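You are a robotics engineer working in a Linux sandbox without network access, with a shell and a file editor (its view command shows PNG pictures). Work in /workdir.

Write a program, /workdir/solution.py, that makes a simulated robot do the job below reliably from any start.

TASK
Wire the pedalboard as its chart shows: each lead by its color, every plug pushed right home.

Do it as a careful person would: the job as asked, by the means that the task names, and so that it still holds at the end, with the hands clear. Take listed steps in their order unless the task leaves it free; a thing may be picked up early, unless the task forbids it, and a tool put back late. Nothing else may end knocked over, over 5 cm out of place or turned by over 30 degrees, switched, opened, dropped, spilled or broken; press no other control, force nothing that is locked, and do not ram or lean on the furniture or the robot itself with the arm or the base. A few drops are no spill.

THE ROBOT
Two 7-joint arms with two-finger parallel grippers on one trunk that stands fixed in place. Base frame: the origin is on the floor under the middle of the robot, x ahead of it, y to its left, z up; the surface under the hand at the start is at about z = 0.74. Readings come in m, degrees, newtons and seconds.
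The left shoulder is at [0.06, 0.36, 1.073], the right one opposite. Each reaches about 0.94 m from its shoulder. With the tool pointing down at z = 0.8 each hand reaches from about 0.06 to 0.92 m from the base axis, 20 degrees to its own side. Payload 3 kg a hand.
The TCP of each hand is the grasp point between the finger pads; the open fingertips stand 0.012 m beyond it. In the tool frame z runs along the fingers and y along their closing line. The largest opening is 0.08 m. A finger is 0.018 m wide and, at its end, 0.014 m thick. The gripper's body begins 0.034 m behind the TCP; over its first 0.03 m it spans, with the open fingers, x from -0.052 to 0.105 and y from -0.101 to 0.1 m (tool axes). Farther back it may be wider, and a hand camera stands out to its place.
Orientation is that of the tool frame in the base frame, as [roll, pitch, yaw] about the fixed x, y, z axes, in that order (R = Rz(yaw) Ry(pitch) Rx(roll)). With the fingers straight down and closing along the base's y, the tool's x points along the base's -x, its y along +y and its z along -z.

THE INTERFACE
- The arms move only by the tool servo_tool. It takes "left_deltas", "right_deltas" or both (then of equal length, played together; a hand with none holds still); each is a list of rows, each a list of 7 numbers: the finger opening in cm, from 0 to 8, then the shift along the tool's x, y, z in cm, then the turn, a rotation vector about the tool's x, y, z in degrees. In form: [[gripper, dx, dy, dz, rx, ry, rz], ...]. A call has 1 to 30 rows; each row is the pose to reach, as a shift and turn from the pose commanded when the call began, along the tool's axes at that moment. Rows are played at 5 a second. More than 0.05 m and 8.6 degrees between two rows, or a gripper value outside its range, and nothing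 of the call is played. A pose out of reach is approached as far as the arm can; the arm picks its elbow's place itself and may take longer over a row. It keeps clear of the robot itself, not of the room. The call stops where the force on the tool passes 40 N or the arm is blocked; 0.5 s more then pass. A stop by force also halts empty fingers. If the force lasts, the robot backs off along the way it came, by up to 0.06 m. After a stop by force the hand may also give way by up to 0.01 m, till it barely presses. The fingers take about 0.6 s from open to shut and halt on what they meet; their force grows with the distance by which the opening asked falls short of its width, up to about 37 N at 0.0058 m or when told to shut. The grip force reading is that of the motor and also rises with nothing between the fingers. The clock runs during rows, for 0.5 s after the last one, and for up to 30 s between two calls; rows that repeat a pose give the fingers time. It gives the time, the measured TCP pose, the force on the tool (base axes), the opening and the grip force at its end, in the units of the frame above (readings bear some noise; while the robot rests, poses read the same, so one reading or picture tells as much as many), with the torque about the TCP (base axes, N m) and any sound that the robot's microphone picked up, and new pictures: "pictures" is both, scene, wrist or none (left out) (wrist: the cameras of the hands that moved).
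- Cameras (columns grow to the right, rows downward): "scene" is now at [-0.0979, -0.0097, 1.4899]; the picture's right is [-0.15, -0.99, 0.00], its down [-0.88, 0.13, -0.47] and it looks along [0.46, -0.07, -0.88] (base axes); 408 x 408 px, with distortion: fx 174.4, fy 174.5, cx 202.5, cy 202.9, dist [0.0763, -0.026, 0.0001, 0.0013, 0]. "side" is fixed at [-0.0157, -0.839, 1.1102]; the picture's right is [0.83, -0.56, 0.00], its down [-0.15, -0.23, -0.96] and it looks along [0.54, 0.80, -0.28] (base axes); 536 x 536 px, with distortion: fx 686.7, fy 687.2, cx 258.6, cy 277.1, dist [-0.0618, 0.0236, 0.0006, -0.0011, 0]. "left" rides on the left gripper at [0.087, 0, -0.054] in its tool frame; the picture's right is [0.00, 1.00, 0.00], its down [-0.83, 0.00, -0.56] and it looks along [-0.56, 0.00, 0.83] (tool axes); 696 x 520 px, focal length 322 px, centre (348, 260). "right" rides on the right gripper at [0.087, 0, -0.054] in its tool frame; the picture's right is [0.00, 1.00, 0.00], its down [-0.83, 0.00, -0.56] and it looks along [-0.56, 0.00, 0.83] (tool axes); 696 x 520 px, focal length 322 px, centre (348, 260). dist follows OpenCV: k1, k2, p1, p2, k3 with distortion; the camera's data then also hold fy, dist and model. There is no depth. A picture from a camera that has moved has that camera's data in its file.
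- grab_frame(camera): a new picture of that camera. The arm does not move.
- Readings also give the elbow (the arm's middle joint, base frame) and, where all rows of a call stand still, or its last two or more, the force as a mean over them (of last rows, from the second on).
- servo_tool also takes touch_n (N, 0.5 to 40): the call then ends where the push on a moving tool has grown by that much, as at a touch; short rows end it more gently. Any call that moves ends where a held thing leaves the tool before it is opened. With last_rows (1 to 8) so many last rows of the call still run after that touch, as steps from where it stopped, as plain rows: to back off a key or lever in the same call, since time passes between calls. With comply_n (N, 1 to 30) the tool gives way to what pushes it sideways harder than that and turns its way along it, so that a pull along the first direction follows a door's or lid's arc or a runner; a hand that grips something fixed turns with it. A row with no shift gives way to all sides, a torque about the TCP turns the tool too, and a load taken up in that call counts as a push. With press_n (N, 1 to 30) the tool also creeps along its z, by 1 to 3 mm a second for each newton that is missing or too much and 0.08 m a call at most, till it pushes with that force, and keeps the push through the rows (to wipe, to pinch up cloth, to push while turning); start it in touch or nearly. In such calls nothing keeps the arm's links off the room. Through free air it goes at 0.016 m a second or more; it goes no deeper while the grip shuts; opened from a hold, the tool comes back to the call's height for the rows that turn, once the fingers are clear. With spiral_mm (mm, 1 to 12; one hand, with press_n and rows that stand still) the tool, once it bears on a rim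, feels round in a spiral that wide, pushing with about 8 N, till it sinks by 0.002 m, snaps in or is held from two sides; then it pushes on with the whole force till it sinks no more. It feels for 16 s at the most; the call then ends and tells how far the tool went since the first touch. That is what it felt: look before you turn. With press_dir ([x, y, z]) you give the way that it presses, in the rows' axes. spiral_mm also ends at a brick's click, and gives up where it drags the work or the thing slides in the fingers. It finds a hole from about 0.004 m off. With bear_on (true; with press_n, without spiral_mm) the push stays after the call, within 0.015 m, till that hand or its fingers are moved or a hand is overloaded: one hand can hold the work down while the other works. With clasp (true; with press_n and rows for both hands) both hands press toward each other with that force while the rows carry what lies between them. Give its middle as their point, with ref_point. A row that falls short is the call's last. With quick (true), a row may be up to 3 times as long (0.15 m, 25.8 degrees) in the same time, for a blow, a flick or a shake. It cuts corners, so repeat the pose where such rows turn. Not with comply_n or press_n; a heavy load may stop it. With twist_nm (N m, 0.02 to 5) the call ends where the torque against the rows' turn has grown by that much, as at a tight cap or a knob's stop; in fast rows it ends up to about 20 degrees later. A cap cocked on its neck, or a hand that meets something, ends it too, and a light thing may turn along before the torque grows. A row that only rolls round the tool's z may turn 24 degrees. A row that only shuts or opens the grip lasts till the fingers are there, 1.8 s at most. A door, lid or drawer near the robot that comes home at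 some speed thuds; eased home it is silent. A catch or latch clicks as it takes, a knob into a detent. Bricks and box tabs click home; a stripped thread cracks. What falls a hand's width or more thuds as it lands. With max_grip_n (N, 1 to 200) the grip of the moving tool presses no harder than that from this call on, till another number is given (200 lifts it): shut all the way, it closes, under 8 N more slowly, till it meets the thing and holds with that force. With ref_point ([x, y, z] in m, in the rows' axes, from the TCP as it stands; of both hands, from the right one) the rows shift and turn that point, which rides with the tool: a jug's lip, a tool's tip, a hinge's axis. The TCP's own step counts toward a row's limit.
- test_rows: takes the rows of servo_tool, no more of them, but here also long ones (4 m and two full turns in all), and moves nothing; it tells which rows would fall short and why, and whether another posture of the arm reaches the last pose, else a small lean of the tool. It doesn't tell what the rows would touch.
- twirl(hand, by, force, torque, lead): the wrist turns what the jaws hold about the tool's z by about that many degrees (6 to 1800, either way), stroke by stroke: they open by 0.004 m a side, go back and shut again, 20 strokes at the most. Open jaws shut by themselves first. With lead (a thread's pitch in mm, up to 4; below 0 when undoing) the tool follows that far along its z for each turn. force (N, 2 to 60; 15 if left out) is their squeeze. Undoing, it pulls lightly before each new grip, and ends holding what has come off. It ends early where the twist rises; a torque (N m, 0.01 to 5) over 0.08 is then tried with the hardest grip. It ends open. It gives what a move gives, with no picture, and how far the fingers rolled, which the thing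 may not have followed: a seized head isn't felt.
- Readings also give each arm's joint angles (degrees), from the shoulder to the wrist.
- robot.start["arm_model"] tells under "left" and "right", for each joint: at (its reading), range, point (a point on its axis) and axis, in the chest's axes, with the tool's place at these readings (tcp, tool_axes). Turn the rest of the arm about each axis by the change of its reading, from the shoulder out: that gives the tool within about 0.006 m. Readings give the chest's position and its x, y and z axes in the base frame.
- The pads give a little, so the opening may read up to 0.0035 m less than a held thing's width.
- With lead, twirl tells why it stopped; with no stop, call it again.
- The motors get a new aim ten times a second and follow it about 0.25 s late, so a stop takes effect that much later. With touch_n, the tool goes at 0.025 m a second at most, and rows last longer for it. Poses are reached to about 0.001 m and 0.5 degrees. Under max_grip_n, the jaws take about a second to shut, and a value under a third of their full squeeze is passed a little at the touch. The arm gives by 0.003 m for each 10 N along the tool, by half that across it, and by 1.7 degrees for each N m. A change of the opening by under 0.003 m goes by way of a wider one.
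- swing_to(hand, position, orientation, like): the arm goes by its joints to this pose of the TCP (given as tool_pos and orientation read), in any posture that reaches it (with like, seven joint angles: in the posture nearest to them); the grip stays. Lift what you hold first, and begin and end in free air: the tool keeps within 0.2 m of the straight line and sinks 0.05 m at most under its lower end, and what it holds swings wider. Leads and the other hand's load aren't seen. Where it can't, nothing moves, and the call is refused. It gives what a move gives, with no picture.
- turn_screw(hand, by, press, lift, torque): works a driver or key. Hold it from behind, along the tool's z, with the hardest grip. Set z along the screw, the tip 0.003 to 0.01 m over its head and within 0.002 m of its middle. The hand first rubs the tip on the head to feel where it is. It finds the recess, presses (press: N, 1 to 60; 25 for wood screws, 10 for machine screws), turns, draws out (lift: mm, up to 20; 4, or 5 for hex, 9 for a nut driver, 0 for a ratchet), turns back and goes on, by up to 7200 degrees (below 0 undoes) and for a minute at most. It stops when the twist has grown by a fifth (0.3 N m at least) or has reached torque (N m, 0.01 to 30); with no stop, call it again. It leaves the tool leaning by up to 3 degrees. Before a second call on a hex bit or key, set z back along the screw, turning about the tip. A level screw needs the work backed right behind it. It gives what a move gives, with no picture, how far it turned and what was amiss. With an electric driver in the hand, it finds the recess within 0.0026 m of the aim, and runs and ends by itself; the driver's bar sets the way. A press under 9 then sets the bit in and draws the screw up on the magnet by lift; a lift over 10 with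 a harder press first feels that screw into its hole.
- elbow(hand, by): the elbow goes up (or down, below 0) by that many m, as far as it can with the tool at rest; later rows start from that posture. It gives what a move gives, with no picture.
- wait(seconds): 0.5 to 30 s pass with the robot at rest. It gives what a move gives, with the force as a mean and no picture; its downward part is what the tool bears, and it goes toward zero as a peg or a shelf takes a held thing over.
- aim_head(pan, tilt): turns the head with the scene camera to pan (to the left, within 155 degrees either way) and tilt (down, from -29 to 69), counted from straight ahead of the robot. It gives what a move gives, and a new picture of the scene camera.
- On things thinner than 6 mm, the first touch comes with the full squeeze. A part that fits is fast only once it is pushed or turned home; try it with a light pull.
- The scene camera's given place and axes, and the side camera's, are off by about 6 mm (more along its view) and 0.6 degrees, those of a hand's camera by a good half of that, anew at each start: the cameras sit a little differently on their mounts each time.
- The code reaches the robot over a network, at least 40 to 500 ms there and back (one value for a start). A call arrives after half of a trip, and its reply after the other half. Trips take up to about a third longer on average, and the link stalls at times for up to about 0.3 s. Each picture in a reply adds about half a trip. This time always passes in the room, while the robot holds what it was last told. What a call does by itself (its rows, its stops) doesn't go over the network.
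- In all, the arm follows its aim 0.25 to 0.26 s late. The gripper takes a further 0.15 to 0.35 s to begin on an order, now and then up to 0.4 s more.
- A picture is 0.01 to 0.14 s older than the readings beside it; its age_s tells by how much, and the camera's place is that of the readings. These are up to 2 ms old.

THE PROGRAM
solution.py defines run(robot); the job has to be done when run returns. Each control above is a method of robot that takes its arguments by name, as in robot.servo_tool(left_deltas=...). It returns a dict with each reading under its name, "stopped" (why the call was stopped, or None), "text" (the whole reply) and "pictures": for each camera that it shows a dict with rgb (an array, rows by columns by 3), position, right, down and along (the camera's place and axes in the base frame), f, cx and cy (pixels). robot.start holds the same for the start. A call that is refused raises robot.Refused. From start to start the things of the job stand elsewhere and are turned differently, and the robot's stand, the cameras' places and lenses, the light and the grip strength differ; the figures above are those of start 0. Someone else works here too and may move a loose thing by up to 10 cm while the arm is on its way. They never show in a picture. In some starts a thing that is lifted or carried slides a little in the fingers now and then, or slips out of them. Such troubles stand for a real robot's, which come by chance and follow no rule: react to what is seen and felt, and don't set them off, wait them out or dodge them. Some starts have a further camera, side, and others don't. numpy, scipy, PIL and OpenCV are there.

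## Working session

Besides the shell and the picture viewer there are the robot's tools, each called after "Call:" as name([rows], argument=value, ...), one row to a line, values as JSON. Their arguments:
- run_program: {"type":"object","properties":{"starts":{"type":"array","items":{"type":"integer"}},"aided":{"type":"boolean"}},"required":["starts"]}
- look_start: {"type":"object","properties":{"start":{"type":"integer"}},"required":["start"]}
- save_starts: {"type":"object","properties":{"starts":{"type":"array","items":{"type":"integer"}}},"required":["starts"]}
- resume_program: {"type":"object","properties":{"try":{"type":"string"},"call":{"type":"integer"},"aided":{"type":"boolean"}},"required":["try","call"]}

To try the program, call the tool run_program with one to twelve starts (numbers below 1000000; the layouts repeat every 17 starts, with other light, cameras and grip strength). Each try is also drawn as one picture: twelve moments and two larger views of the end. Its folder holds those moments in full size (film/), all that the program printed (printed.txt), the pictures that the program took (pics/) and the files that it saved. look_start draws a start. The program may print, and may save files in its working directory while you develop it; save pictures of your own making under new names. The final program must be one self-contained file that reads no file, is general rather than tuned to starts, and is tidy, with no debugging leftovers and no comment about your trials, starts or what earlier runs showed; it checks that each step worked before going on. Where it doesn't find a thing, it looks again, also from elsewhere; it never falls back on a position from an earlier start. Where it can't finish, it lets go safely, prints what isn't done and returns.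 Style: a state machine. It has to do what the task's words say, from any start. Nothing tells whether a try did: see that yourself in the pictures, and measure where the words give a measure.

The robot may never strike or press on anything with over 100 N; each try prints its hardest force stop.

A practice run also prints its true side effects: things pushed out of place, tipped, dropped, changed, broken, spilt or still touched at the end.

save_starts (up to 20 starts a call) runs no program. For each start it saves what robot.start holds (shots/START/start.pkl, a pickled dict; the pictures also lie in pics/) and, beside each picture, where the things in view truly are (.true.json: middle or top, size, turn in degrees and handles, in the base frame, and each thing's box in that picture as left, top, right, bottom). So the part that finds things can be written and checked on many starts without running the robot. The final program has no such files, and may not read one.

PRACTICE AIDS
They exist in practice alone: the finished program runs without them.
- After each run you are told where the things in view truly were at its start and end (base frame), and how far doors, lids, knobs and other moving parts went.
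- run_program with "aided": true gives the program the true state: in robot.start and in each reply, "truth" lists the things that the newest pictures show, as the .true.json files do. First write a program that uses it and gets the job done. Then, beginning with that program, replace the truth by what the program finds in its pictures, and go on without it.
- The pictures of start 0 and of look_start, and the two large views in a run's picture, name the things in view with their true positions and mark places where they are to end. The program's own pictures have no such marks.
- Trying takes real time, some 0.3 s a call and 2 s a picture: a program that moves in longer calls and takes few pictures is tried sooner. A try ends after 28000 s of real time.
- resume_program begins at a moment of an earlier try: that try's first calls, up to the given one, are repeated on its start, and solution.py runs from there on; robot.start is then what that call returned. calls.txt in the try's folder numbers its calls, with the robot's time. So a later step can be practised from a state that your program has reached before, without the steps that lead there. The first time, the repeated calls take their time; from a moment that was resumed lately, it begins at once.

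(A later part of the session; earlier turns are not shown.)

```bash
cd /workdir; cat src/q_job.py
```

```text
# ---------------------------------------------------------------- the job

MOST_SURVEYS = 48
NOTHING_HELD = 0.0005
LINE_UP_GAP = 0.03
AIM_HIGH = 0.0007
INSIDE = 0.0032
MOST_PRESSES = 3
MOST_TRIES = 4
MOST_FRESH_STARTS = 3

# Poses over the board: x, y (for the left hand), z, yaw and tilt.
CALIBRATION_VIEWS = ((-0.07, 0.12, 0.14, 0, 24), (-0.06, 0.10, 0.06, -40, 6), (-0.06, 0.06, 0.06, 40, 6),
                     (-0.04, 0.10, 0.06, 0, -14), (-0.06, 0.10, 0.045, 0, 4))
CHART_VIEWS = ((-0.02, 0.0, 0.33, 0, 28), (0.02, 0.03, 0.27, 0, 38), (-0.02, 0.06, 0.22, 0, 44))
LOOKOUTS = ((-0.085, 0.18, 0.2, 0, -22), (-0.06, 0.14, 0.26, 0, -12), (-0.13, 0.25, 0.16, 0, -26))


class Job:
    """The state machine. Each state is a method that returns the next one, or None at the end."""

    def __init__(self, robot):
        self.arms = Arms(robot)
        self.board = None
        self.jack_z = {}
        self.wiring = {}
        self.plugged = {}
        self.unheard = set()
        self.seen_home = set()
        self.presses = collections.Counter()
        self.tries = collections.Counter()
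        self.fresh_starts = collections.Counter()
        self.begun = None
        self.planner = None
        self.errand = None
        self.failures = []
        self.idle = 0
        self.visits = collections.Counter()

    def run(self):
        state = self.find_board
        while state:
            self.visits[state.__name__] += 1
            dev("== %s t=%.0f" % (state.__name__, self.arms.reading["time"]))  #DEV
            state = state()

    # ------------------------------------------------------------ getting about

    def over_board(self, hand, x, y, z, yaw, tilt):
        return Pose(self.board.to_base([x, y * SIDE[hand], z]), self.board.yaw + yaw * SIDE[hand], tilt)

    def travel(self, hand, goal):
        """Rises straight up, if need be, and goes through free air to the goal."""
        aim = self.arms.aim[hand]
        if np.abs(aim.values - goal.values).max() < 0.004:
            return True
        if aim.position[2] < TRAVEL_Z - 0.005:
            self.arms.move(hand, aim.at_height(TRAVEL_Z), touch_n=10.0)
        return self.arms.swing(hand, goal)

    def park(self, hand):
        return self.travel(hand, Pose(np.array([0.40, 0.70 * SIDE[hand], 1.04]), 0.0))

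    def look_with_both(self, goals):
        """Takes the hands to their goals, the one first that is farther on the other's side, and gives their views."""
        arms = self.arms
        for hand in sorted(HANDS, key=lambda hand: arms.aim[hand].position[1] * SIDE[hand]):
            self.travel(hand, goals[hand])
        arms.opening = {hand: 0.08 for hand in HANDS}
        arms.move_both({hand: [arms.aim[hand]] for hand in HANDS}, look=True)
        return [arms.view(hand) for hand in HANDS]

    def shades(self, view):
        return Shades(view, self.board, dict(self.plugged))

    # ------------------------------------------------------------ the board and its chart

    def find_board(self):
        attempt = self.visits["find_board"] - 1
        if attempt >= 6:
            return self.finish
        x, z = ((0.45, 1.04), (0.38, 1.1), (0.52, 1.0))[attempt % 3]
        views = self.look_with_both({hand: Pose(np.array([x, 0.02 + 0.19 * SIDE[hand], z]), 0.0, 8.0) for hand in HANDS})
        for view in views if not self.wiring else ():
            set_white(view)
        rough = locate_pedals(views)
        if rough is None:
            return self.find_board
        self.board, score = max((match_row(view, rough) for view in views), key=lambda match: match[1])
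        dev("   row %.1f" % score)  #DEV
        return self.survey if self.wiring else self.calibrate

    def calibrate(self):
        """Finds how each hand's camera sits on its mount, and the board's exact pose, from the empty jacks."""
        arms = self.arms
        for hand in HANDS:
            self.park(OTHER[hand])
            views = []
            for place in CALIBRATION_VIEWS:
                arms.move(hand, self.over_board(hand, *place), look=True)
                views.append(arms.view(hand))
            for reach in (0.012, 0.003):
                sightings = [(view, spot_jacks(view, self.board, reach)) for view in views]
                if sum(len(found) for _, found in sightings) < 12:
                    return self.find_board
                self.board, miss = adjust(sightings, self.board, arms.cameras[hand])
            dev(hand, "%.2f" % miss, sum(len(found) for _, found in sightings), self.board.origin * 1000, self.board.yaw, arms.cameras[hand].error[:3] * 1000)  #DEV
            if miss > 0.8:
                return self.find_board
            self.jack_z[hand] = self.board.origin[2]
        return self.study_chart

    def study_chart(self):
        for hand, place in itertools.product(HANDS[::-1], CHART_VIEWS):
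            self.park(OTHER[hand])
            self.travel(hand, self.over_board(hand, *place))
            self.arms.move(hand, look=True)
            self.wiring = read_chart(self.arms.view(hand)) or {}
            if self.wiring:
                return self.survey
        return self.finish

    def follow_board(self, views, reach):
        """Corrects the board's pose by the empty jacks in these views. False if none shows."""
        sightings = [(view, spot_jacks(view, self.board, reach, self.plugged)) for view in views]
        if not any(found for _, found in sightings):
            return False
        board, miss = adjust(sightings, self.board)
        dev("   jacks", [[i for i, _ in found] for _, found in sightings], "%.2f" % miss, (board.origin - self.board.origin) * 1000, "%.2f" % (board.yaw - self.board.yaw))  #DEV
        if miss < 1.5:
            self.board = Board(*board.origin[:2], self.board.origin[2], board.yaw)
        return miss < 1.5

    # ------------------------------------------------------------ choosing the next errand

    def survey(self):
        """Looks the table over from both sides and checks what is plugged in."""
        if self.idle > 2 * len(LOOKOUTS):
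            return self.finish
        views = self.look_with_both({hand: self.over_board(hand, *LOOKOUTS[self.idle % len(LOOKOUTS)]) for hand in HANDS})
        if not self.follow_board(views, 0.008) and not self.idle:
            self.idle += len(LOOKOUTS)
            return self.find_board
        self.planner, self.errand = None, self.check_seats(views)
        if self.visits["survey"] > MOST_SURVEYS:
            return self.finish
        self.planner = Planner(Table([self.shades(view) for view in views]), self.wiring, self.arms.chains, self.failures)
        self.errand = self.errand or self.fresh_start() or self.planner.next_errand(self.begun)
        if self.errand:
            self.idle, self.begun, self.seen_home = 0, self.errand.plug.colour, set()
            self.tries[self.begun] += 1
            return self.approach
        self.idle += 1
        return self.finish if len(self.seen_home) == 2 * len(self.wiring) else self.survey

    def check_seats(self, views):
        """Notes which plugs are in their jacks. Gives an errand for one that stands out or was not heard to snap in."""
        outs = {jack: stands_out(views, self.board, jack) for jack in self.plugged}
        dev("   seats", {jack: None if out is None else round(1000 * out, 1) for jack, out in outs.items()})  #DEV
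        for jack in {jack for view in views for jack, _ in spot_jacks(view, self.board, 0.0025)} & set(outs):
            if outs[jack] is None or outs[jack] > 0.006:
                dev("   !! jack", jack, "is empty")  #DEV
                del self.plugged[jack], outs[jack]
                self.seen_home.discard(jack)
        most_presses = MOST_PRESSES * (2 if len(self.plugged) == 2 * len(self.wiring) else 1)
        for jack, out in outs.items():
            shape = JACKS[jack][2]
            if out is not None and out <= shape.play:
                self.seen_home.add(jack)
            if (jack in self.unheard or (out or 0.0) > shape.play) and self.presses[jack] < most_presses:
                self.presses[jack] += 1
                return self.seated_errand(jack, out or 0.0, unplug=self.presses[jack] % MOST_PRESSES == 2)
        return None

    def fresh_start(self):
        """An errand to draw a lead out again and lift it free, if its second plug is hard to get at."""
        for jack, colour in self.plugged.items():
            if self.planner.open_jacks(colour) and self.fresh_starts[colour] < MOST_FRESH_STARTS:
                if self.tries[colour] >= MOST_TRIES or not self.planner.best_errand(colour, FAIR_COST):
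                    self.fresh_starts[colour] += 1
                    return self.seated_errand(jack, 0.0, unplug=True)
        return None

    def seated_errand(self, jack, out, unplug):
        shape = JACKS[jack][2]
        plug = Plug(self.plugged[jack], self.board.to_base([SINKS_IN - shape.body / 2 - out, JACK_Y[jack], 0.0]), self.board.yaw)
        point = plug.along(-0.003)
        grasp = Grasp("seated", plug, point, grasp_pose(self.board, point, plug.yaw, TILTS[0]), 2 * shape.radius + 0.005, 0.003)
        return Errand(min(HANDS, key=lambda hand: self.arms.chains[hand].strain([grasp.pose])), grasp, jack, True, unplug=unplug)

    def failed(self):
        self.failures.append(self.errand)
        return self.withdraw

    # ------------------------------------------------------------ picking a plug up

    def approach(self):
        hand, grasp = self.errand.hand, self.errand.grasp
        dev("  >>", hand, grasp.plug.colour, self.errand.jack, self.errand.direct, plug_text(self.board, grasp.plug), grasp_text(grasp))  #DEV
        self.board = Board(*self.board.origin[:2], self.jack_z[hand], self.board.yaw)
        above = grasp.pose.at_height(TRAVEL_Z) if grasp.kind == "seated" else top_view(grasp)
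        if not (self.park(OTHER[hand]) and self.travel(hand, above)):
            return self.failed
        return {"body": self.measure_plug, "seated": self.take}.get(grasp.kind, self.measure_cable)

    def hover(self, pose, **options):
        aim = self.arms.aim[self.errand.hand]
        return self.arms.move(self.errand.hand, pose.at_height(max(aim.position[2], HOVER_Z)), pose.at_height(HOVER_Z), **options)

    def measure_plug(self):
        """Finds the plug's pose from two close views, and the grasp that suits it."""
        arms, errand, planner = self.arms, self.errand, self.planner
        hand, plug = errand.hand, errand.plug
        arms.move(hand, look=True)
        top = self.shades(arms.view(hand))
        seen = {colour: top.plugs(colour) if known else [] for colour, known in planner.table.plugs.items()}
        near = [found for found in seen[plug.colour] if found.same_as(plug)]
        if not near:
            return self.failed
        found = max(near, key=lambda found: found.score)
        if not self.hover(errand.grasp.pose.shifted(found.centre - plug.centre), look=True):
            return self.failed
        close = self.shades(arms.view(hand))
        plug = triangulate(replace(found, yaw=plug.yaw + wrap(found.yaw - plug.yaw)), [top, close])
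        table = Table([top, close])
        table.plugs = {colour: merge_plugs([found for found in seen[colour] if found.score > 0.7] + known)
                       for colour, known in planner.table.plugs.items()}
        options = [grasp for grasp in planner.ranked(Grasps(plug, table).of_body())
                   if grasp.cost < errand.grasp.cost + 2.5 + 2.0 * planner.setbacks(plug.colour)
                   and abs(grasp.pose.yaw - errand.grasp.pose.yaw) < 45]
        grasp = next((grasp for grasp in options if arms.chains[hand].strain([grasp.pose]) < 1.1), None)
        dev("   fit", plug_text(self.board, plug), grasp and grasp_text(grasp))  #DEV
        if plug.score < 0.5 or not grasp:
            return self.failed
        errand.grasp = grasp
        return self.take

    def measure_cable(self):
        """Checks from above that the cable still lies where it is to be taken."""
        errand, grasp = self.errand, self.errand.grasp
        self.arms.move(errand.hand, look=True)
        table = Table([self.shades(self.arms.view(errand.hand))])
        shifts = grid(*[np.arange(-0.006, 0.0061, 0.0005)] * 2, [0.0]).reshape(-1, 3)
        shares = table.at(cv2.GaussianBlur(table.lying[grasp.plug.colour], (0, 0), 1.5), grasp.point + shifts)
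        best = (shares - 40 * np.linalg.norm(shifts, axis=1)).argmax()
        dev("   cable %.2f" % shares[best], shifts[best] * 1000)  #DEV
        if shares[best] < 0.3:
            return self.failed
        if grasp.kind == "cable":
            errand.grasp = replace(grasp, pose=grasp.pose.shifted(shifts[best]))
        return self.take

    def take(self):
        """Lowers the fingers round the lead and shuts them."""
        arms, errand = self.arms, self.errand
        hand, grasp, plug = errand.hand, errand.grasp, errand.plug
        arms.opening[hand] = grasp.opening
        if not (self.hover(grasp.pose) and arms.settle(hand, grasp.pose.shifted(0.022 * UP), 0.0007, step=0.01, touch_n=6.0)):
            return self.failed
        arms.move(hand, arms.aim[hand].shifted(-0.022 * UP), step=0.003, rest=1, touch_n=4.0)
        dev("   down", bool(arms.reading["stopped"]), (arms.frame(hand)[0] - grasp.pose.position) * 1000, arms.force(hand))  #DEV
        too_high = arms.pose(hand).position[2] - grasp.pose.position[2]
        if too_high > 0.0065:
            return self.failed
        if grasp.kind == "rake":
            return self.rake
        arms.move(hand, arms.aim[hand].shifted(max(0.0, -too_high) * UP), opening=0.0, rest=4)
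        errand.origin = arms.pose(hand)
        depth = (grasp.point - errand.origin.position) @ errand.origin.axes[:, 2]
        errand.hold = np.array([grasp.behind + 0.005 * (grasp.skew / 60) ** 2, 0.0, depth, plug.pitch - errand.origin.tilt])
        dev("   shut %.1f" % (1000 * arms.width(hand)), errand.hold * [1000, 1000, 1000, 1], arms.force(hand))  #DEV
        if grasp.kind == "seated":
            if not self.holds_body():
                return self.release
            return self.unplug if errand.unplug else self.push_home
        if grasp.kind == "body" and NOTHING_HELD < arms.width(hand) < 0.0075:
            errand.hold[0] = plug.shape.body / 2 + plug.shape.cone
        elif not (self.holds_body() if grasp.kind == "body" else NOTHING_HELD < arms.width(hand) < 0.005):
            return self.put_back
        return self.lift if self.holds_body() else self.check_cable

    def check_cable(self):
        """Raises a pinched cable a little, to see that it is the right one."""
        arms, hand = self.arms, self.errand.hand
        raised = arms.move(hand, arms.aim[hand].shifted(0.02 * UP), step=0.005, touch_n=4.0, look=True)
        return self.lift if raised and pinched_colour(arms.view(hand)) == self.errand.plug.colour else self.put_back

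    def holds_body(self):
        return abs(self.arms.width(self.errand.hand) - (2 * self.errand.plug.shape.radius - 0.0011)) < 0.0015

    def rake(self):
        """Draws a lead that lies too near the board away from it."""
        arms, hand = self.arms, self.errand.hand
        arms.move(hand, arms.aim[hand].shifted(-0.07 * self.board.axes[:, 0]), step=0.01, touch_n=8.0)
        arms.move(hand, arms.aim[hand].shifted(0.012 * self.board.axes[:, 0] + 0.004 * UP), step=0.01, touch_n=8.0)
        return self.failed if arms.reading["stopped"] else self.withdraw

    def held_plug(self, pose):
        """Where the plug in the fingers is when the tool has this pose."""
        centre, axis = (pose.axes @ vector for vector in hold_frame(self.errand.hold))
        return replace(self.errand.plug, centre=pose.position + centre, yaw=bearing(axis), pitch=np.degrees(np.arcsin(axis[2])))

    def lift(self):
        """Draws the pin out from under the board, if it is there, lifts the plug and looks at how it is held."""
        arms, errand = self.arms, self.errand
        hand = errand.hand
        x, y, _ = self.board.to_board(self.held_plug(arms.aim[hand]).tip)
        overhang = 0.052 if any(abs(y - JACK_Y[jack]) < 0.016 for jack in self.plugged) else 0.016
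        if self.holds_body() and x > -overhang:
            arms.move(hand, arms.aim[hand].shifted(0.001 * UP - (x + overhang) * self.board.axes[:, 0]), step=0.005, touch_n=6.0)
            errand.origin = arms.pose(hand)
        first = self.planner.other_jack(errand.plug.colour, errand.jack)
        slack = 0.015 * (first in self.plugged and not self.holds_body()) * unit(self.board.jack(first) - arms.aim[hand].position)
        lifted = arms.move(hand, arms.aim[hand].shifted(slack).at_height(CARRY_Z), step=0.01, touch_n=6.0, look=True)
        view = arms.view(hand)
        dev("   lifted", lifted, "%.1f over %.2f" % (1000 * arms.width(hand), over_pads(view, errand.plug.colour)), arms.force(hand))  #DEV
        if arms.width(hand) < NOTHING_HELD:
            return self.failed
        if not lifted or over_pads(view, errand.plug.colour) > 0.25:
            return self.put_back
        if not self.holds_body():
            return self.lay_down
        measured = self.note_hold(view, 0.8)
        return self.carry if errand.direct and (not measured or self.fit_to_insert()) else self.lay_down

    def note_hold(self, view, least_agreement):
        """Measures how the plug sits in the fingers. False if the picture leaves it in doubt."""
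        hold, agreed = measure_hold(view, self.errand.plug.colour, self.errand.hold)
        dev("   hold", hold * [1000, 1000, 1000, 1], "%.2f" % agreed)  #DEV
        if agreed >= least_agreement:
            self.errand.hold = hold
        return agreed >= least_agreement

    def fit_to_insert(self):
        """True if the plug can be pushed home as it is held."""
        errand, shape = self.errand, self.errand.plug.shape
        room = clearance(self.board, set(self.plugged) - {errand.jack}, self.before_jack(-shape.pin), self.arms.width(errand.hand))
        return length_on_pads(shape, errand.hold) > 0.007 and -30.0 < errand.hold[3] < 8.0 and room > 0.0008

    # ------------------------------------------------------------ putting it down again

    def convey(self, goal, to_jack=False):
        """Carries the plug to above the goal. False if it snags or slips out."""
        arms, hand = self.arms, self.errand.hand
        start = arms.aim[hand].at_height(CARRY_Z)
        way = self.planner.way(self.errand, start, goal.at_height(CARRY_Z), to_jack)
        arrived = arms.move(hand, start, *way, step=0.02, swing=7.0, touch_n=8.0)
        dev("   conveyed", arrived, "%.1f" % (1000 * arms.width(hand)), arms.force(hand))  #DEV
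        return arrived and arms.width(hand) > NOTHING_HELD

    def lay_down(self):
        """Lays the plug on a spot from which it is easier to take."""
        place = self.planner.resting_place(self.errand, self.arms.aim[self.errand.hand])
        if place is None or not self.convey(place):
            return self.put_back
        self.set_down(place)
        return self.withdraw

    def put_back(self):
        arms, errand = self.arms, self.errand
        self.tries[errand.plug.colour] += 1
        if arms.width(errand.hand) > NOTHING_HELD and arms.aim[errand.hand].position[2] > errand.origin.position[2] + 0.003:
            arms.move(errand.hand, errand.origin.at_height(arms.aim[errand.hand].position[2]), step=0.02, swing=7.0, touch_n=8.0)
            self.set_down(arms.aim[errand.hand].at_height(errand.origin.position[2]))
        else:
            arms.move(errand.hand, opening=errand.grasp.opening, rest=3)
        return self.failed

    def set_down(self, place):
        arms, hand = self.arms, self.errand.hand
        arms.move(hand, place.shifted(0.001 * UP), step=0.005, touch_n=3.0)
        arms.move(hand, opening=arms.width(hand) + 0.012, rest=3)

    def withdraw(self):
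        """Raises the empty hand, and sheds any cable that hangs on a finger."""
        arms, hand = self.arms, self.errand.hand
        for twist, aside in ((0.0, 0.0), (50.0, 0.0), (-50.0, 0.04), (-50.0, -0.08), (50.0, 0.04), (0.0, 0.0)):
            if arms.aim[hand].position[2] > TRAVEL_Z - 0.005 and arms.width(hand) > 0.07:
                break
            risen = arms.move(hand, arms.aim[hand].at_height(TRAVEL_Z), step=0.01, touch_n=4.0, look=True)
            over = over_pads(arms.view(hand))
            dev("   risen", risen, "over %.2f" % over)  #DEV
            if risen and over < (0.25 if arms.width(hand) < 0.04 else 0.55):
                break
            slack = arms.aim[hand].shifted(-0.035 * UP if risen else -0.012 * UP)
            high = clearance(self.board, self.plugged, slack, 0.08) > 0.003
            arms.move(hand, slack, opening=0.08 if high else arms.opening[hand] + 0.003, step=0.01, touch_n=4.0, rest=3)
            shed = replace(slack, yaw=slack.yaw + twist).shifted(aside * slack.axes[:, 1])
            if arms.chains[hand].strain([shed]) < 1.0 and clearance(self.board, self.plugged, shed, arms.opening[hand]) > 0.003:
                arms.move(hand, shed, step=0.01, touch_n=4.0)
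        return self.survey

    # ------------------------------------------------------------ plugging it in

    def before_jack(self, gap):
        """The tool's pose that has the pin in line with its jack, its tip this far before the pedal."""
        target = self.board.to_base([-gap, JACK_Y[self.errand.jack], AIM_HIGH])
        pose = Pose(target, self.board.yaw, -self.errand.hold[3])
        return pose.shifted(target - self.held_plug(pose).tip)

    def depth(self):
        return self.board.to_board(self.held_plug(self.arms.pose(self.errand.hand)).tip)[0]

    def carry(self):
        goal = self.before_jack(LINE_UP_GAP)
        return self.line_up if self.convey(goal, True) or self.errand.unplug and self.convey(goal) else self.put_back

    def line_up(self):
        """Brings the pin before its jack and measures both once more."""
        arms, hand = self.arms, self.errand.hand
        arrived = arms.move(hand, self.before_jack(LINE_UP_GAP), step=0.01, touch_n=8.0, look=True)
        view = arms.view(hand)
        if arms.width(hand) < NOTHING_HELD:
            return self.failed
        self.follow_board([view], 0.004)
        fit = arrived and self.errand.misses < 3 and self.holds_body() and self.note_hold(view, 0.5) and self.fit_to_insert()
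        return self.enter if fit else self.give_up_jack

    def give_up_jack(self):
        arms, errand = self.arms, self.errand
        self.failures.append(errand)
        arms.move(errand.hand, arms.aim[errand.hand].at_height(CARRY_Z), step=0.01, touch_n=8.0)
        return self.lay_down

    def push(self, depth, force, step):
        arms, hand = self.arms, self.errand.hand
        arms.move(hand, arms.aim[hand].shifted((depth - self.depth()) * self.board.axes[:, 0]), step=step, rest=2, touch_n=force)
        dev("   push", force, (self.board.to_board(self.held_plug(arms.pose(hand)).tip) - [0, JACK_Y[self.errand.jack], 0]) * 1000, arms.force(hand) @ self.board.axes, arms.heard, bool(arms.reading["stopped"]))  #DEV

    def enter(self):
        """Puts the pin into the jack, feeling round for it if it meets the rim."""
        arms, errand = self.arms, self.errand
        hand, normal = errand.hand, self.board.axes[:, 0]
        if arms.settle(hand, self.before_jack(0.005), 0.0003, step=0.01, touch_n=6.0):
            self.push(max(0.006, errand.plug.shape.pin - 0.011), 8.0, 0.002)
            if arms.reading["stopped"] and self.depth() < 0.008 or self.depth() < INSIDE:
                arms.move(hand, rest=3, press_n=8.0, spiral_mm=5, press_dir=(arms.aim[hand].axes.T @ normal).tolist())
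                arms.aim[hand] = arms.pose(hand)
                dev("   spiral %.1f" % (1000 * self.depth()), arms.force(hand) @ self.board.axes, arms.heard)  #DEV
            if self.depth() > INSIDE:
                return self.push_home
        errand.misses += 1
        arms.move(hand, arms.aim[hand].shifted(-(self.depth() + 0.012) * normal), step=0.005)
        return self.line_up

    def push_home(self):
        """Pushes till the plug snaps in or goes no farther, gently first."""
        arms, errand = self.arms, self.errand
        home, snapped = errand.plug.shape.pin + SINKS_IN, "snap" in arms.heard
        for beyond in (0.0045, 0.001, 0.001, 0.001):
            self.push(max(home, self.depth() + 0.002) + beyond, 30.0, 0.0015)
            snapped = snapped or "snap" in arms.heard
            if snapped or np.linalg.norm(arms.force(errand.hand)) > 24.0 or self.depth() > home + 0.0015:
                break
        if errand.jack not in self.plugged:
            self.plugged[errand.jack], self.tries[errand.plug.colour] = errand.plug.colour, 0
            self.failures = [failure for failure in self.failures if failure.plug.colour != errand.plug.colour]
        self.unheard.discard(errand.jack)
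        if errand.grasp.kind != "seated" and not snapped:
            self.unheard.add(errand.jack)
        arms.relax(errand.hand)
        return self.release

    def unplug(self):
        """Draws a plug out of its jack, so that its lead, or whatever is caught behind it, can come free."""
        arms, errand = self.arms, self.errand
        hand, normal = errand.hand, self.board.axes[:, 0]
        arms.move(hand, arms.aim[hand].shifted(-(self.depth() + LINE_UP_GAP) * normal), step=0.004, touch_n=22.0)
        if self.depth() > 0.0 or not self.holds_body():
            arms.relax(hand)
            return self.release
        del self.plugged[errand.jack]
        errand.origin = arms.aim[hand].shifted(-0.03 * normal - (JACK_HEIGHT - errand.plug.shape.radius) * UP)
        return self.line_up if errand.plug.colour in self.plugged.values() else self.carry

    def release(self):
        self.arms.move(self.errand.hand, opening=2 * self.errand.plug.shape.radius + 0.004, rest=3)
        return self.withdraw

    # ------------------------------------------------------------ the end

    def finish(self):
        for hand in HANDS:
            self.park(hand)
        if not self.wiring:
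            print("Not done: nothing is wired, since the board or its chart could not be made out.")
        elif len(self.seen_home) == 2 * len(self.wiring):
            print("The pedalboard is wired as its chart shows.")
        for colour, jacks in self.wiring.items():
            for jack in sorted(set(jacks) - self.seen_home):
                fault = "was not seen to be right home in" if jack in self.plugged else "is not in"
                print("Not done: the %s lead's plug %s the jack %s." % (colour, fault, JACKS[jack][0]))
        return None


def run(robot):
    Job(robot).run()
```

```bash
cd /workdir; cat src/m_arms.py src/n_grasps.py src/z_tail.py
```

```text
# ---------------------------------------------------------------- moving the arms

WRIST_LENGTH = 0.21


@dataclass(frozen=True)
class Pose:
    """A pose of the tool. The yaw is not wrapped, so it tells which way the wrist has turned."""
    position: np.ndarray
    yaw: float
    tilt: float = 0.0
    roll: float = 0.0

    @property
    def axes(self):
        return tool_axes(self.yaw, self.tilt, self.roll)

    @property
    def values(self):
        return np.r_[self.position, self.yaw, self.tilt, self.roll]

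    @staticmethod
    def of(values):
        return Pose(np.array(values[:3]), *values[3:])

    def at(self, position):
        return Pose(np.array(position, float), self.yaw, self.tilt, self.roll)

    def shifted(self, shift):
        return self.at(self.position + shift)

    def at_height(self, z):
        return self.at([self.position[0], self.position[1], z])


class Chain:
    """An arm's joints: which posture, with the elbow on top, puts the tool at a pose."""

    def __init__(self, model, chest, chest_axes):
        self.zero = np.radians(model["at"])
        self.limits = np.radians(np.array(model["range"]) + [6.0, -6.0])
        self.points = chest + np.array(model["point"]) @ chest_axes
        self.axes = unit(np.array(model["axis"]) @ chest_axes)
        self.tcp = chest + np.array(model["tcp"]) @ chest_axes
        self.tool = Rotation.from_matrix((np.array(model["tool_axes"]) @ chest_axes).T).as_matrix()

    def frame(self, joints):
        position, axes = self.tcp, self.tool
        turns = Rotation.from_rotvec(self.axes * (joints - self.zero)[:, None]).as_matrix()
        for point, rotation in zip(self.points[::-1], turns[::-1]):
            position, axes = point + rotation @ (position - point), rotation @ axes
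        return position, axes

    def posture(self, pose):
        """The joint angles for this pose, or None if it is out of reach."""
        out = pose.position - self.points[0]
        sense = np.sign(self.axes[0, 2])
        guess = np.radians([sense * bearing(out), 25.0, 0.0, 115.0, 0.0, 30.0, sense * (bearing(out) - pose.yaw)])
        low, high = self.limits.T
        if np.linalg.norm(out) > 0.93 or np.abs(np.clip(guess, low, high) - guess).max() > 0.9:
            return None
        axes = pose.axes

        def misses(joints):
            position, reached = self.frame(joints)
            return np.r_[100 * (position - pose.position), 20 * (reached - axes).ravel(), 0.3 * joints[2], 0.15 * joints[4]]

        for roll in (0.0, 0.8, -0.8):
            start = np.clip(guess + [0, 0, 0, 0, roll, 0, -roll], low + 0.01, high - 0.01)
            fit = least_squares(misses, start, bounds=(low, high), max_nfev=40, xtol=1e-4, ftol=1e-4)
            if np.linalg.norm(fit.fun[:12]) < 0.2:
                return np.degrees(fit.x)
        return None

    def strain(self, poses):
        """How awkward the worst of these poses is for the arm: 1 is as much as it should take."""
        worst, other_arm = 0.0, self.points[0, :2] * [1.0, -1.0]
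        for pose in poses:
            joints = self.posture(pose)
            if joints is None:
                return np.inf
            wrist = pose.position - WRIST_LENGTH * pose.axes[:, 2]
            worst = max(worst, abs(joints[2]) / 45.0, (75.0 - joints[3]) / 45.0, (joints[3] - 135.0) / 28.0, (12.0 - joints[5]) / 50.0,
                        (0.36 - np.linalg.norm(wrist[:2] - other_arm)) / 0.125)
        return worst


class Arms:
    """Moves the hands to poses in the base frame and keeps the latest readings."""

    def __init__(self, robot):
        self.robot = robot
        self.reading = robot.start
        self.heard = ""
        self.aim = {hand: self.pose(hand, 0.0) for hand in HANDS}
        self.opening = {hand: min(self.width(hand), 0.08) for hand in HANDS}
        self.cameras = {hand: Camera(robot.start["pictures"][hand], *self.frame(hand)) for hand in HANDS}
        chest = np.array(robot.start["chest position"]), np.array(robot.start["chest axes"])
        self.chains = {hand: Chain(robot.start["arm_model"][hand], *chest) for hand in HANDS}

    def frame(self, hand):
        axes = Rotation.from_euler("xyz", self.reading[hand + "_orientation"], degrees=True).as_matrix()
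        return np.array(self.reading[hand + "_tool_pos"], float), axes

    def pose(self, hand, near_yaw=None):
        position, axes = self.frame(hand)
        near_yaw = self.aim[hand].yaw if near_yaw is None else near_yaw
        yaw, roll, pitch = Rotation.from_matrix(axes @ tool_axes(0.0).T).as_euler("ZXY", degrees=True)
        return Pose(position, near_yaw + wrap(yaw - near_yaw), -pitch, roll)

    def width(self, hand):
        return self.reading[hand + "_grip_width"]

    def force(self, hand):
        return np.array(self.reading.get(hand + "_mean force", self.reading[hand + "_wrist_force"]), float)

    def view(self, hand):
        """The picture of this hand's camera from the last move, or else a new one."""
        picture = self.reading["pictures"].get(hand) or self.robot.grab_frame(camera=hand)["pictures"][hand]
        return View(self.cameras[hand], np.asarray(picture["rgb"]), *self.frame(hand), self.width(hand))

    def rows(self, hand, poses):
        aim = self.aim[hand]
        axes = aim.axes
        return [[100 * self.opening[hand], *map(float, 100 * axes.T @ (pose.position - aim.position)),
                 *map(float, Rotation.from_matrix(axes.T @ pose.axes).as_rotvec(degrees=True))] for pose in poses]

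    def path(self, start, goals, step, swing):
        """Poses in short steps through the goals."""
        poses = []
        for goal in goals:
            change = goal.values - start.values
            count = int(max(1, np.ceil(np.linalg.norm(change[:3]) / step), np.ceil(np.linalg.norm(change[3:]) / swing)))
            poses += [Pose.of(start.values + change * k / count) for k in range(1, count + 1)]
            start = goal
        return poses

    def swing(self, hand, goal):
        """Goes through free air to the goal, ending with the elbow on top."""
        like = self.chains[hand].posture(goal)
        if like is None:
            return False
        orientation = Rotation.from_matrix(goal.axes).as_euler("xyz", degrees=True)
        try:
            self.reading = self.robot.swing_to(hand=hand, position=goal.position.tolist(),
                                               orientation=orientation.tolist(), like=like.tolist())
        except self.robot.Refused as refusal:  #DEV
            dev("   !! swing refused", hand, refusal)  #DEV
            return self.move(hand, goal)  #DEV
        except self.robot.Refused:
            return self.move(hand, goal)
        return self.note_aim(hand, [goal])

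    def move(self, hand, *goals, opening=None, **options):
        if opening is not None:
            self.opening[hand] = opening
        return self.move_both({hand: goals or [self.aim[hand]]}, **options)

    def move_both(self, goals, step=0.04, swing=8.0, rest=0, look=False, **options):
        """Plays the hands' paths together. True if nothing stopped them and they arrived."""
        paths = {hand: self.path(self.aim[hand], way, step, swing) for hand, way in goals.items()}
        count = max(map(len, paths.values())) + max(rest, 2 * look)
        paths = {hand: path + path[-1:] * (count - len(path)) for hand, path in paths.items()}
        self.heard = ""
        for first in range(0, count, 30):
            parts = {hand: path[first:first + 30] for hand, path in paths.items()}
            rows = {hand + "_deltas": self.rows(hand, part) for hand, part in parts.items()}
            pictures = "wrist" if look and first + 30 >= count else "none"
            self.reading = self.robot.servo_tool(pictures=pictures, **rows, **options)
            self.heard += str(self.reading.get("heard", ""))
            arrived = [self.note_aim(hand, part) for hand, part in parts.items()]
            if not all(arrived):
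                return False
        return True

    def settle(self, hand, goal, tolerance, **options):
        """Moves to the goal and corrects by the readings till the tool is there."""
        arrived = self.move(hand, goal, rest=1, **options)
        for _ in range(3):
            miss = goal.values - self.pose(hand).values
            if not arrived or (np.linalg.norm(miss[:3]) < tolerance and np.abs(miss[3:]).max() < 0.5):
                break
            arrived = self.move(hand, Pose.of(self.aim[hand].values + miss), rest=1, **options)
        return arrived

    def relax(self, hand):
        """Gives way until the tool presses on nothing."""
        for _ in range(4):
            if np.linalg.norm(self.force(hand)) < 3.0:
                break
            self.move(hand, self.aim[hand].shifted(0.00035 * self.force(hand)), rest=1)
        self.aim[hand] = self.pose(hand)

    def note_aim(self, hand, poses):
        """Follows the pose that the robot was last told to reach. False if it did not get there."""
        goal = poses[-1]
        if self.reading["stopped"]:
            position = self.frame(hand)[0]
            self.aim[hand] = self.pose(hand, min(poses, key=lambda p: np.linalg.norm(p.position - position)).yaw)
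            return False
        pose = self.pose(hand, goal.yaw)
        miss = pose.values - goal.values
        load = np.linalg.norm(self.force(hand))
        if np.linalg.norm(miss[:3]) > 0.006 + 0.0005 * load or np.abs(miss[3:]).max() > 3.0:
            self.aim[hand] = pose
            return False
        self.aim[hand] = Pose.of(goal.values + (0.3 * miss if load < 2.0 else 0.0))
        return True



# ---------------------------------------------------------------- choosing a grasp

FINGER_TIP = 0.012
FINGER_HALF_WIDTH = 0.009
FINGER_THICKNESS = 0.014
TIPS_ABOVE = 0.001
SKEWS = (0, -12, 12, -24, 24, -34, 34, -43, 43, -51, 51, -58, 58, -64, 64)
TILTS = (4.0, 14.0, 24.0)


@functools.lru_cache
def hand_points(opening):
    """Points on the underside of the hand and its camera, in the tool frame."""
    inner, outer = opening / 2, opening / 2 + FINGER_THICKNESS
    parts = [grid([-0.009, 0.009], [-outer, -inner, inner, outer], [FINGER_TIP, -0.008]),
             grid([-0.009, 0.009], [-outer - 0.014, outer + 0.014], [-0.026]),
             grid([-0.015, 0.015], np.linspace(-0.088, 0.088, 19), [-0.034]),
             grid([-0.022, 0.022], np.linspace(-0.102, 0.102, 21), [-0.048, -0.065]),
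             grid([-0.052, -0.03], [-0.02, 0.0, 0.02], [-0.04, -0.06]),
             grid([0.092], [-0.016, 0.0, 0.016], [-0.046]),
             grid([0.114], [-0.016, 0.0, 0.016], [-0.062])]
    return np.vstack([part.reshape(-1, 3) for part in parts])


def clearance(board, plugged, pose, opening):
    """The least distance from the hand to the pedals, their knobs and the plugs in their jacks."""
    boxes = [(-0.006, 0.15, -0.285, 0.285, -0.016), (0.0, 0.13, -0.275, 0.275, PEDAL_TOP),
             (0.014, 0.13, 0.07, 0.275, KNOB_TOP), (0.014, 0.13, -0.275, -0.07, KNOB_TOP)]
    for index in plugged:
        _, y, shape = JACKS[index]
        boxes.append((-shape.body - shape.cone, 0.0, y - shape.radius, y + shape.radius, shape.radius))
    x0, x1, y0, y1, top = np.array(boxes).T
    x, y, z = board.to_board(pose.position + hand_points(round(opening, 3)) @ pose.axes.T).T[..., None]
    gaps = np.stack([np.maximum(x0 - x, x - x1), np.maximum(y0 - y, y - y1), z - top])
    return float((np.linalg.norm(np.maximum(gaps, 0.0), axis=0) + np.minimum(gaps.max(0), 0.0)).min())


@dataclass(frozen=True)
class Grasp:
    """Where the fingers go down: round a plug's "body", its "cable" or a "seated" plug, or shut, to "rake".

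    They meet the lead at `point`, so far `behind` the plug's middle; `skew` is the angle by
    which the lead runs to their left there.
    """
    kind: str
    plug: Plug
    point: np.ndarray
    pose: Pose
    opening: float
    behind: float = 0.0
    skew: float = 0.0
    cost: float = 0.0

    def like(self, other):
        return (self.kind == other.kind and np.linalg.norm(self.point - other.point) < 0.01
                and abs(wrap(self.pose.yaw - other.pose.yaw)) < 15)

    def turned(self, angle):
        return replace(self, plug=replace(self.plug, yaw=self.plug.yaw + angle), pose=replace(self.pose, yaw=self.pose.yaw + angle))


def grasp_pose(board, point, yaw, tilt, above=TIPS_ABOVE):
    """The pose that has this point well on the pads, with the fingertips at least so far above the table."""
    pose = Pose(point, yaw, tilt)
    fingers = pose.axes[:, 2]
    table_z = board.origin[2] - JACK_HEIGHT + 0.0007
    lowest = table_z + above + FINGER_TIP * abs(fingers[2]) + FINGER_HALF_WIDTH * abs(pose.axes[2, 0])
    return pose.at(point - max(0.004, (lowest - point[2]) / abs(fingers[2])) * fingers)


def straddle(shape, behind, skew):
    """The least opening that lets the fingers down beside a lead which lies skew between them."""
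    half = shape.body / 2
    spots = np.arange(-behind - 0.06, half + shape.pin, 0.001)
    radii = np.select([spots > half, spots > -half, spots > -half - shape.cone],
                      [shape.pin_radius, shape.radius, shape.cone_radius], shape.cable_radius + 0.001)
    outline = np.column_stack([np.tile(spots + behind, 2), np.r_[radii, -radii]]) @ turn("z", skew)[:2, :2].T
    return 2 * np.abs(outline[np.abs(outline[:, 0]) < FINGER_HALF_WIDTH + 0.0015, 1]).max()


class Grasps:
    """The ways to get hold of one plug, each with a cost for what may go wrong."""

    def __init__(self, plug, table):
        self.plug, self.table = plug, table
        self.obstacles = table.obstacles(plug)

    def in_the_way(self, point, yaw, opening):
        """How surely each layer of obstacles lies between the open fingers, and how surely beneath them."""
        sides = np.arange(0.00075, opening / 2 + FINGER_THICKNESS + 0.001, 0.0015)
        spots = grid(np.r_[-sides, sides], np.arange(-0.0105, 0.011, 0.0015), [0.0])[:, :, 0]
        areas = self.table.at(self.obstacles, point + spots[..., [1, 0, 2]] @ turn("z", yaw).T).sum(1)
        inner = np.abs(spots[:, 0, 0]) < opening / 2 - 0.0005
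        return ramp(areas[inner].sum(0), 2.0, 9.0), ramp(areas[~inner].sum(0), 2.0, 9.0)

    def fit(self, grasp, lean=0.0, above=TIPS_ABOVE):
        """The grasp at the least tilt that keeps the hand off the board; nothing if there is none."""
        board, plugged = self.table.board, self.table.plugged
        fits = []
        for tilt in TILTS:
            pose = grasp_pose(board, grasp.point, grasp.pose.yaw, np.clip(tilt + lean, -15.0, TILTS[-1]), above if tilt == TILTS[0] else TIPS_ABOVE)
            room = clearance(board, plugged, pose, grasp.opening)
            if room >= 0.003:
                extra = (0.03 if above == TIPS_ABOVE else 0.1) * (tilt - TILTS[0]) + 100 * max(0.0, 0.009 - room)
                fits.append(replace(grasp, pose=pose, cost=float(grasp.cost + extra)))
            if room > 0.009:
                break
        return sorted(fits, key=lambda fit: fit.cost)[:1]

    def of_body(self):
        plug, shape = self.plug, self.plug.shape
        if not plug.score:
            return []
        top = grid(np.linspace(-0.002, 0.002, 3), np.arange(-shape.body / 2 - 0.006, shape.body / 2, 0.001), [0.0])[:, :, 0]
        covered = self.table.at(self.obstacles, plug.centre + top[..., [1, 0, 2]] @ turn("z", plug.yaw).T)[..., 1].sum()
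        options = []
        for skew, shift, spare in itertools.product(SKEWS, (0.0, -0.004, 0.004), (0.007, 0.004, 0.0025)):
            behind = 0.002 + shift - 0.004 * (skew / 60) ** 2
            cost = abs(skew) / 25 + 60 * abs(shift) + 0.005 / spare - 0.7 + 5.0 * ramp(covered, 3.0, 7.0)
            opening = straddle(shape, behind, skew) + 2 * spare
            if opening > 0.08 or (options and cost > min(grasp.cost for grasp in options) + 3.5):
                continue
            point, yaw = plug.along(-behind), plug.yaw - skew
            between, beneath = self.in_the_way(point, yaw, opening)
            if max(between[0], beneath[0]) == 0:
                lying = max(between[1], beneath[1])
                cost += (1.5 if shape is AUDIO else 2.5) * lying + 6.0 * between[2] + 2.5 * beneath[2]
                grasp = Grasp("body", plug, point, Pose(point, yaw), opening, behind, skew, cost)
                options += self.fit(grasp, plug.pitch * np.cos(np.radians(skew)), 0.0037 if lying > 0.5 else TIPS_ABOVE)
        return options

    def on_cable(self, cable):
        """For spots of the cable that lie low: how far behind the plug's middle, the point, and the way to the plug."""
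        plug, board = self.plug, self.table.board
        jacks = [board.jack(index) for index, colour in self.table.plugged.items() if colour == plug.colour]
        for index in range(3, min(len(cable) - 2, 29), 2):
            yaw = plug.yaw + wrap(bearing(cable[index - 2] - cable[index + 2]) - plug.yaw)
            if all(np.linalg.norm((cable[index] - jack)[:2]) > (0.17 if plug.shape is AUDIO else 0.14) for jack in jacks):
                yield plug.shape.body / 2 + plug.shape.cone + index * TRACE_STEP, cable[index], yaw

    def of_cable(self, cable):
        plug, options = self.plug, []
        for (behind, point, yaw), skew, spare in itertools.product(self.on_cable(cable), (0, -30, 30, -51, 51), (0.006, 0.0035)):
            opening = straddle(plug.shape, behind, skew) + 2 * spare
            between, beneath = self.in_the_way(point, yaw - skew, opening)
            if opening <= 0.08 and max(*between[:2], *beneath[:2]) < 0.3:
                cost = 3.5 + 12 * behind + abs(skew) / 25 + 0.004 / spare + 6.0 * between[2] + 2.5 * beneath[2]
                options += self.fit(Grasp("cable", plug, point, Pose(point, yaw - skew), opening, behind, skew, cost))
        return options

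    def rakes(self, cable):
        board, options = self.table.board, []
        for behind, point, yaw in itertools.islice(self.on_cable(cable), 5):
            x, y, z = board.to_board(point)
            if x > -0.075 and abs(np.sin(np.radians(yaw - board.yaw))) > 0.7:
                start, ahead = board.to_base([min(x + 0.014, -0.016), y, z]), yaw + wrap(board.yaw - yaw)
                pose = grasp_pose(board, start, ahead, TILTS[-1])
                _, beneath = self.in_the_way(start, ahead, 0.0)
                if beneath[0] == 0 and clearance(board, self.table.plugged, pose, 0.0) > 0.003:
                    cost = 4.0 + 12 * behind + 2.0 * beneath[1] + 4.0 * beneath[2]
                    options.append(Grasp("rake", self.plug, point, pose, 0.0, behind, 0.0, cost))
        return options


import pickle as _pickle, sys as _sys
np.set_printoptions(precision=1, suppress=True, linewidth=200)
_LOG = []
_JOB = [None]
_view = Arms.view
def _logged(self, hand):
    v = _view(self, hand)
    f = _sys._getframe(1)
    while f.f_code.co_name.startswith('<') or f.f_code.co_name in ('shades', 'look_with_both'): f = f.f_back
    j = _JOB[0]; extra = {}
    if j:
        e = j.errand
        extra = dict(board=None if j.board is None else (*j.board.origin, j.board.yaw), plugged=dict(j.plugged), wiring=j.wiring)
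        if e: extra.update(colour=e.plug.colour, plug=(*e.plug.centre, e.plug.yaw, e.plug.pitch), jack=e.jack, hold=None if e.hold is None else tuple(e.hold), grasp=(e.grasp.kind, *e.grasp.pose.values, e.grasp.opening))
    _LOG.append(dict(hand=hand, sum=int(v.rgb.sum()), tcp=v.tcp, axes=v.axes, opening=v.opening, tag=f.f_code.co_name, time=self.reading.get('time'),
        given=(v.camera.given_place, v.camera.given_axes), error=v.camera.error, white=v.camera.white, extra=extra))
    _pickle.dump(_LOG, open('views.pkl', 'wb'))
    return v
Arms.view = _logged
_init = Job.__init__
def _new_init(self, robot):
    _init(self, robot); _JOB[0] = self; _pickle.dump(robot.start['arm_model'], open('model.pkl', 'wb'))
Job.__init__ = _new_init
def dev(*a):
    with open('log.txt', 'a') as f: print(*a, file=f)
def plug_text(board, p):
    c = board.to_board(p.centre) * 1000
    return '(d%.0f y%.0f h%.0f yaw%.0f p%.0f s%.2f)' % (-c[0], c[1], 1000 * (p.centre[2] - TABLE_Z), p.yaw - board.yaw, p.pitch, p.score)
def grasp_text(g):
    return '[%s skew%.0f tilt%.0f open%.0f behind%.0f z%.0f cost%.1f]' % (g.kind, g.skew, g.pose.tilt, 1000 * g.opening, 1000 * g.behind, 1000 * (g.pose.position[2] - TABLE_Z), g.cost)
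_move_both = Arms.move_both
def _logged_move(self, goals, **kw):
    ok = _move_both(self, goals, **kw)
    st = self.reading['stopped']
    if not ok and not (st and ('as much as was asked' in st or 'spiral_mm' in kw)):
        dev('   !! move failed in', _sys._getframe(1).f_code.co_name, _sys._getframe(2).f_code.co_name, st,
            {h: (self.pose(h).values - g[-1].values) * [1000, 1000, 1000, 1, 1, 1] for h, g in goals.items()}, {h: np.round(self.reading[h + '_joint angles']) for h in goals})
    return ok
Arms.move_both = _logged_move
def _resume(robot, run, upto=None):
    """dev: a Job with the calibration of an earlier try"""
    L = _STATE
    robot.start['pictures'] = robot.start.get('pictures') or {}
    for h in HANDS:
        if h not in robot.start['pictures']: robot.start['pictures'][h] = robot.grab_frame(camera=h)['pictures'][h]
    robot.start.setdefault('arm_model', L['arm_model'])
    j = Job(robot)
    for h in HANDS:
        c = j.arms.cameras[h]; c.given_place, c.given_axes = map(np.array, L[h]['given']); c.white = np.array(L[h]['white'], np.float32); c.correct(np.array(L[h]['error']))
    j.board = Board(*L['board']); j.jack_z = {h: j.board.origin[2] for h in HANDS}; j.wiring = L['wiring']; j.plugged = L['plugged']
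    return j
```

```bash
cd /workdir; ls runs/018*/ -d; ls runs/018 2>/dev/null; cat tools/b.sh; cat /tmp/tl.py; cat tools/plan.py
```

```text
runs/018_start36/
runs/018_start37/
runs/018_start38/
runs/018_start40/
runs/018_start43/
runs/018_start44/
runs/018_start46/
runs/018_start48/
runs/018_start49/
runs/018_start50/
#!/bin/bash
python3 /workdir/tools/brief.py $1 | sed 's/ fit\[body/ f[/; s/skew/sk/g; s/tilt/t/g; s/open/o/g; s/behind/b/g; s/cost/c/g; s/ f\[[^]]*\]//; s/ h[567]//; s/ p0//; s/INDIRECT/IND/; s/ h([^)]*)[.0-9]*//g; s/ spiral [^]]*\]/ sp/; s/ t4 o[0-9]* b-*[0-9]*//; s/body //' | cut -c1-${2:-260}
import re,glob
for run in sorted(glob.glob('runs/01[45]_*')):
    txt=open(run+'/log.txt').read().split('== approach')
    for i,b in enumerate(txt[:-1]):
        m=re.search(r'>> (\w+) (\w+) (\d+) True (\(d\S+ y\S+) h\S+ (yaw\S+)',b); v=re.search(r'via (\[.*?\]) tail (\[.*?\]) (-?\d+) (\S+)',b)
        if m and v and 'snap' in b:
            for n in txt[i+1:i+3]:
                k=re.search(r'>> (\w+) %s (\d+) (\w+) (\(d\S+ y\S+) h\S+ (yaw\S+)'%m[2],n)
                if k and 'seated' not in n[:200]: print(run[5:].replace('start',''),m[2],m[3],m[4],m[5],'via',v[1],'pred',v[2],v[3],v[4],'got',k[4],k[5],k[3]); break
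"""plan.py RUN t [t ...]: plans offline from the survey at that time and draws the maps"""
import sys; sys.path.insert(0,'/workdir/tools')
from dev import *
from maps import ortho
def load(run,t):
    cams,V=run_views(run); S=[v for v in V if v.tag=='survey']; t=min(S,key=lambda v:abs(v.time-t)).time
    views=[v for v in S if v.time==t]; ex=views[0].extra; board=Board(*ex['board'])
    model=pickle.load(open(sorted(glob.glob(f'/workdir/runs/{run}*'))[0]+'/model.pkl','rb'))
    chains={h:Chain(model[h],np.array([0,0,1.0731]),np.eye(3)) for h in HANDS}
    return views,ex,board,chains
def draw(table,views,errand=None,step=0.0014):
    im=np.ascontiguousarray(ortho(views,table.board,step))
    P=lambda p:(lambda q:(int((0.38-q[1])/step),int((0.03-q[0])/step)))(table.board.to_board(p))
    pts=table.board.to_base(grid(np.arange(0.03,-0.30,-step),np.arange(0.38,-0.40,-step),[0.])[:,:,0])
    m=table.at(table.margin,pts); im[np.abs(m)<0.001]=(255,0,255)
    if table.raised:
        r=table.at(np.max(list(table.raised.values()),0),pts)>0.5; im[r]=im[r]//2+np.uint8([120,120,0])
    for p in itertools.chain(*table.plugs.values()):
        cv2.line(im,P(p.root),P(p.tip),(0,255,255),1)
        for q in table.cable_of(p)[::2]: cv2.circle(im,P(q),0,(0,0,0),-1)
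    if errand:
        g=errand.grasp
        for s in (-1,1):
            c=[g.pose.position+turn('z',g.pose.yaw)@[x,s*(g.opening/2+y),0] for x,y in((-.009,0),(.009,0),(.009,.014),(-.009,.014))]
            cv2.polylines(im,[np.array([P(q) for q in c])],True,(255,0,0),1)
    return im
if __name__=='__main__':
    ims=[]
    for a in [x for x in sys.argv[1:] if x!="q"]:
        run,t=a.split(':'); views,ex,board,chains=load(run,float(t)); t0=time.time()
        QUIET[0]=sys.argv[-1]=="q"
        table=Table([Shades(v,board,ex['plugged']) for v in views]); t1=time.time()
        pl=Planner(table,ex['wiring'],chains,[]); t2=time.time(); e=pl.next_errand(None); t3=time.time(); QUIET[0]=False
        print(a,'%.1f %.1f %.1f'%(t1-t0,t2-t1,t3-t2),e and (e.hand,e.plug.colour,e.jack,e.direct,plug_text(board,e.plug),grasp_text(e.grasp)))
        if e:
            e.hold=np.array([e.grasp.behind,0,0.007,-4]); e.origin=e.grasp.pose
            if e.direct: pl.way(e,e.grasp.pose.at_height(CARRY_Z),at_jack(board,e.jack,0.06).at_height(CARRY_Z),True)
            else: pl.resting_place(e,e.grasp.pose)
        im=draw(table,views,e); cv2.putText(im,a,(4,im.shape[0]-6),0,0.5,(255,255,0),2); ims.append(im)
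    save('a',tile(ims,min(3,len(ims))))
```

```bash
cd /workdir; tools/b.sh 018_start50 300; grep -n "via\|conveyed\|!!" runs/018_start50/log.txt | head -30; ls runs/018_start50 runs/018_start50/film
```

```text
##### 018_start50
 68: L green 10 (d108 y194 yaw93 s0.98) [sk0 z14 c0.5] shut 12.3 GIVE_UP_JACK LAY_DOWN place [-150. -300.] -90.0 1.7
 196: L red 6 (d70 y303 yaw93 s0.99) [sk0 z13 c0.4] shut 9.8 P10/19*
 319: R red 12 (d203 y-157 yaw-90 s1.00) [sk0 z13 c0.6] down True [0.4 0.9 1.1] [0.8 0. 0.7] shut 9.7 P10/24*
 396: L purple 9 (d79 y131 yaw92 s1.00) [sk58 z14 c2.5] !! move failed in move _split stopped in row 1 (left hand): the held thing left the tool; the commanded pose is now the measured one {'left': array([0 shut 9.8 sp snap P9/21
 503: L purple 5 (d132 y149 yaw88 s0.93) [sk0 z16 c2.5] shut 9.4 LAY_DOWN place [-110. 120.] 30.0 0.9
 563: L purple 5 (d111 y125 yaw45 s1.00) [sk0 z13 c0.0] shut 10.0 P8/29*
 637: L blue 8 (d159 y287 yaw96 s0.99) [sk0 z13 c0.0] shut 12.2 P31/21*
 747: R blue 4 (d197 y124 yaw80 s1.00) [sk0 z13 c0.8] shut 12.4 P31/18*
 830: R white 7 (d166 y-247 yaw-84 s0.99) [sk0 z14 c0.0] shut 9.6 P10/18*
 948: L white 3 (d174 y218 yaw98 s0.92) [sk0 z14 c0.0] down True [-0.1 0. -0.6] [0.3 0.2 -0.5] shut 9.7 sp snap P10/15
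 1028: R orange 1 (d233 y211 yaw95 s1.00) [sk0 z13 c0.0] shut 12.4 GIVE_UP_JACK LAY_DOWN place [-130. 225.] 50.0 0.7
 seats{9: None, 8: None, 4: None, 3: None}
 seats{9: None, 8: None, 4: None, 3: None}
 end 1189
26:   via [-160.  -250.   265.8] tail [-222.3 -251.4] -133 0.91 0.08 c5.8 
28:   conveyed True 12.3 [ 0.4 -0.4 -0.4]
46:   conveyed True 12.3 [-0.1  0.6  0.1]
68:   via [-160.  -190.   448.8] tail [-203.8 -161.6] -123 0.58 0.02 c5.0 
70:   conveyed True 9.7 [-1.4 -0.2  1.5]
97:   conveyed True 9.7 [-0.3  0.3  0.2]
122:   !! move failed in move _split stopped in row 1 (left hand): the held thing left the tool; the commanded pose is now the measured one {'left': array([ 0.8, -0.6, -0.1, -0. ,  0.1, -0.1])} {'left': array([ 28.,  38.,  -3., 118.,  -4.,  22.,  60.])}
128:   via [-85.  230.  378.8] tail [-137.8  143. ] 97 0.83 0.00 c3.0 pinned
130:   conveyed True 9.3 [ 0.4 -0.9 -0.2]
159:   conveyed True 9.4 [1.4 0.  0. ]
178:   conveyed True 10.0 [-0.5  0.1 -0.4]
208:   via [-85.  200.  395.8] tail [-161.9  193.9] 95 0.90 0.08 c2.4 pinned
210:   conveyed True 12.2 [-0.4  0.9 -0.2]
237:   conveyed True 12.4 [ 0.2 -0.7 -0.4]
267:   via [-135.   230.   378.8] tail [-175.2  163. ] 110 0.75 0.00 c2.4 
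269:   conveyed True 9.6 [-0.9 -0.5 -0.8]
296:   conveyed True 9.7 [ 0.6  0.3 -0.7]
327:   via [-160.    50.   265.8] tail [-222.3   91.6] -133 0.91 0.06 c2.9 pinned
329:   conveyed True 12.4 [-0.1  0.1 -1.1]
347:   conveyed True 12.4 [ 0.7  0.7 -0.1]
runs/018_start50:
calls.txt
film
film.png
log.txt
model.pkl
pics
printed.txt
solution.py
views.pkl

runs/018_start50/film:
00_0s.png
01_30s.png
02_75s.png
03_104s.png
04_160s.png
05_281s.png
06_361s.png
07_520s.png
08_644s.png
09_809s.png
10_1137s.png
11_1199s.png
```

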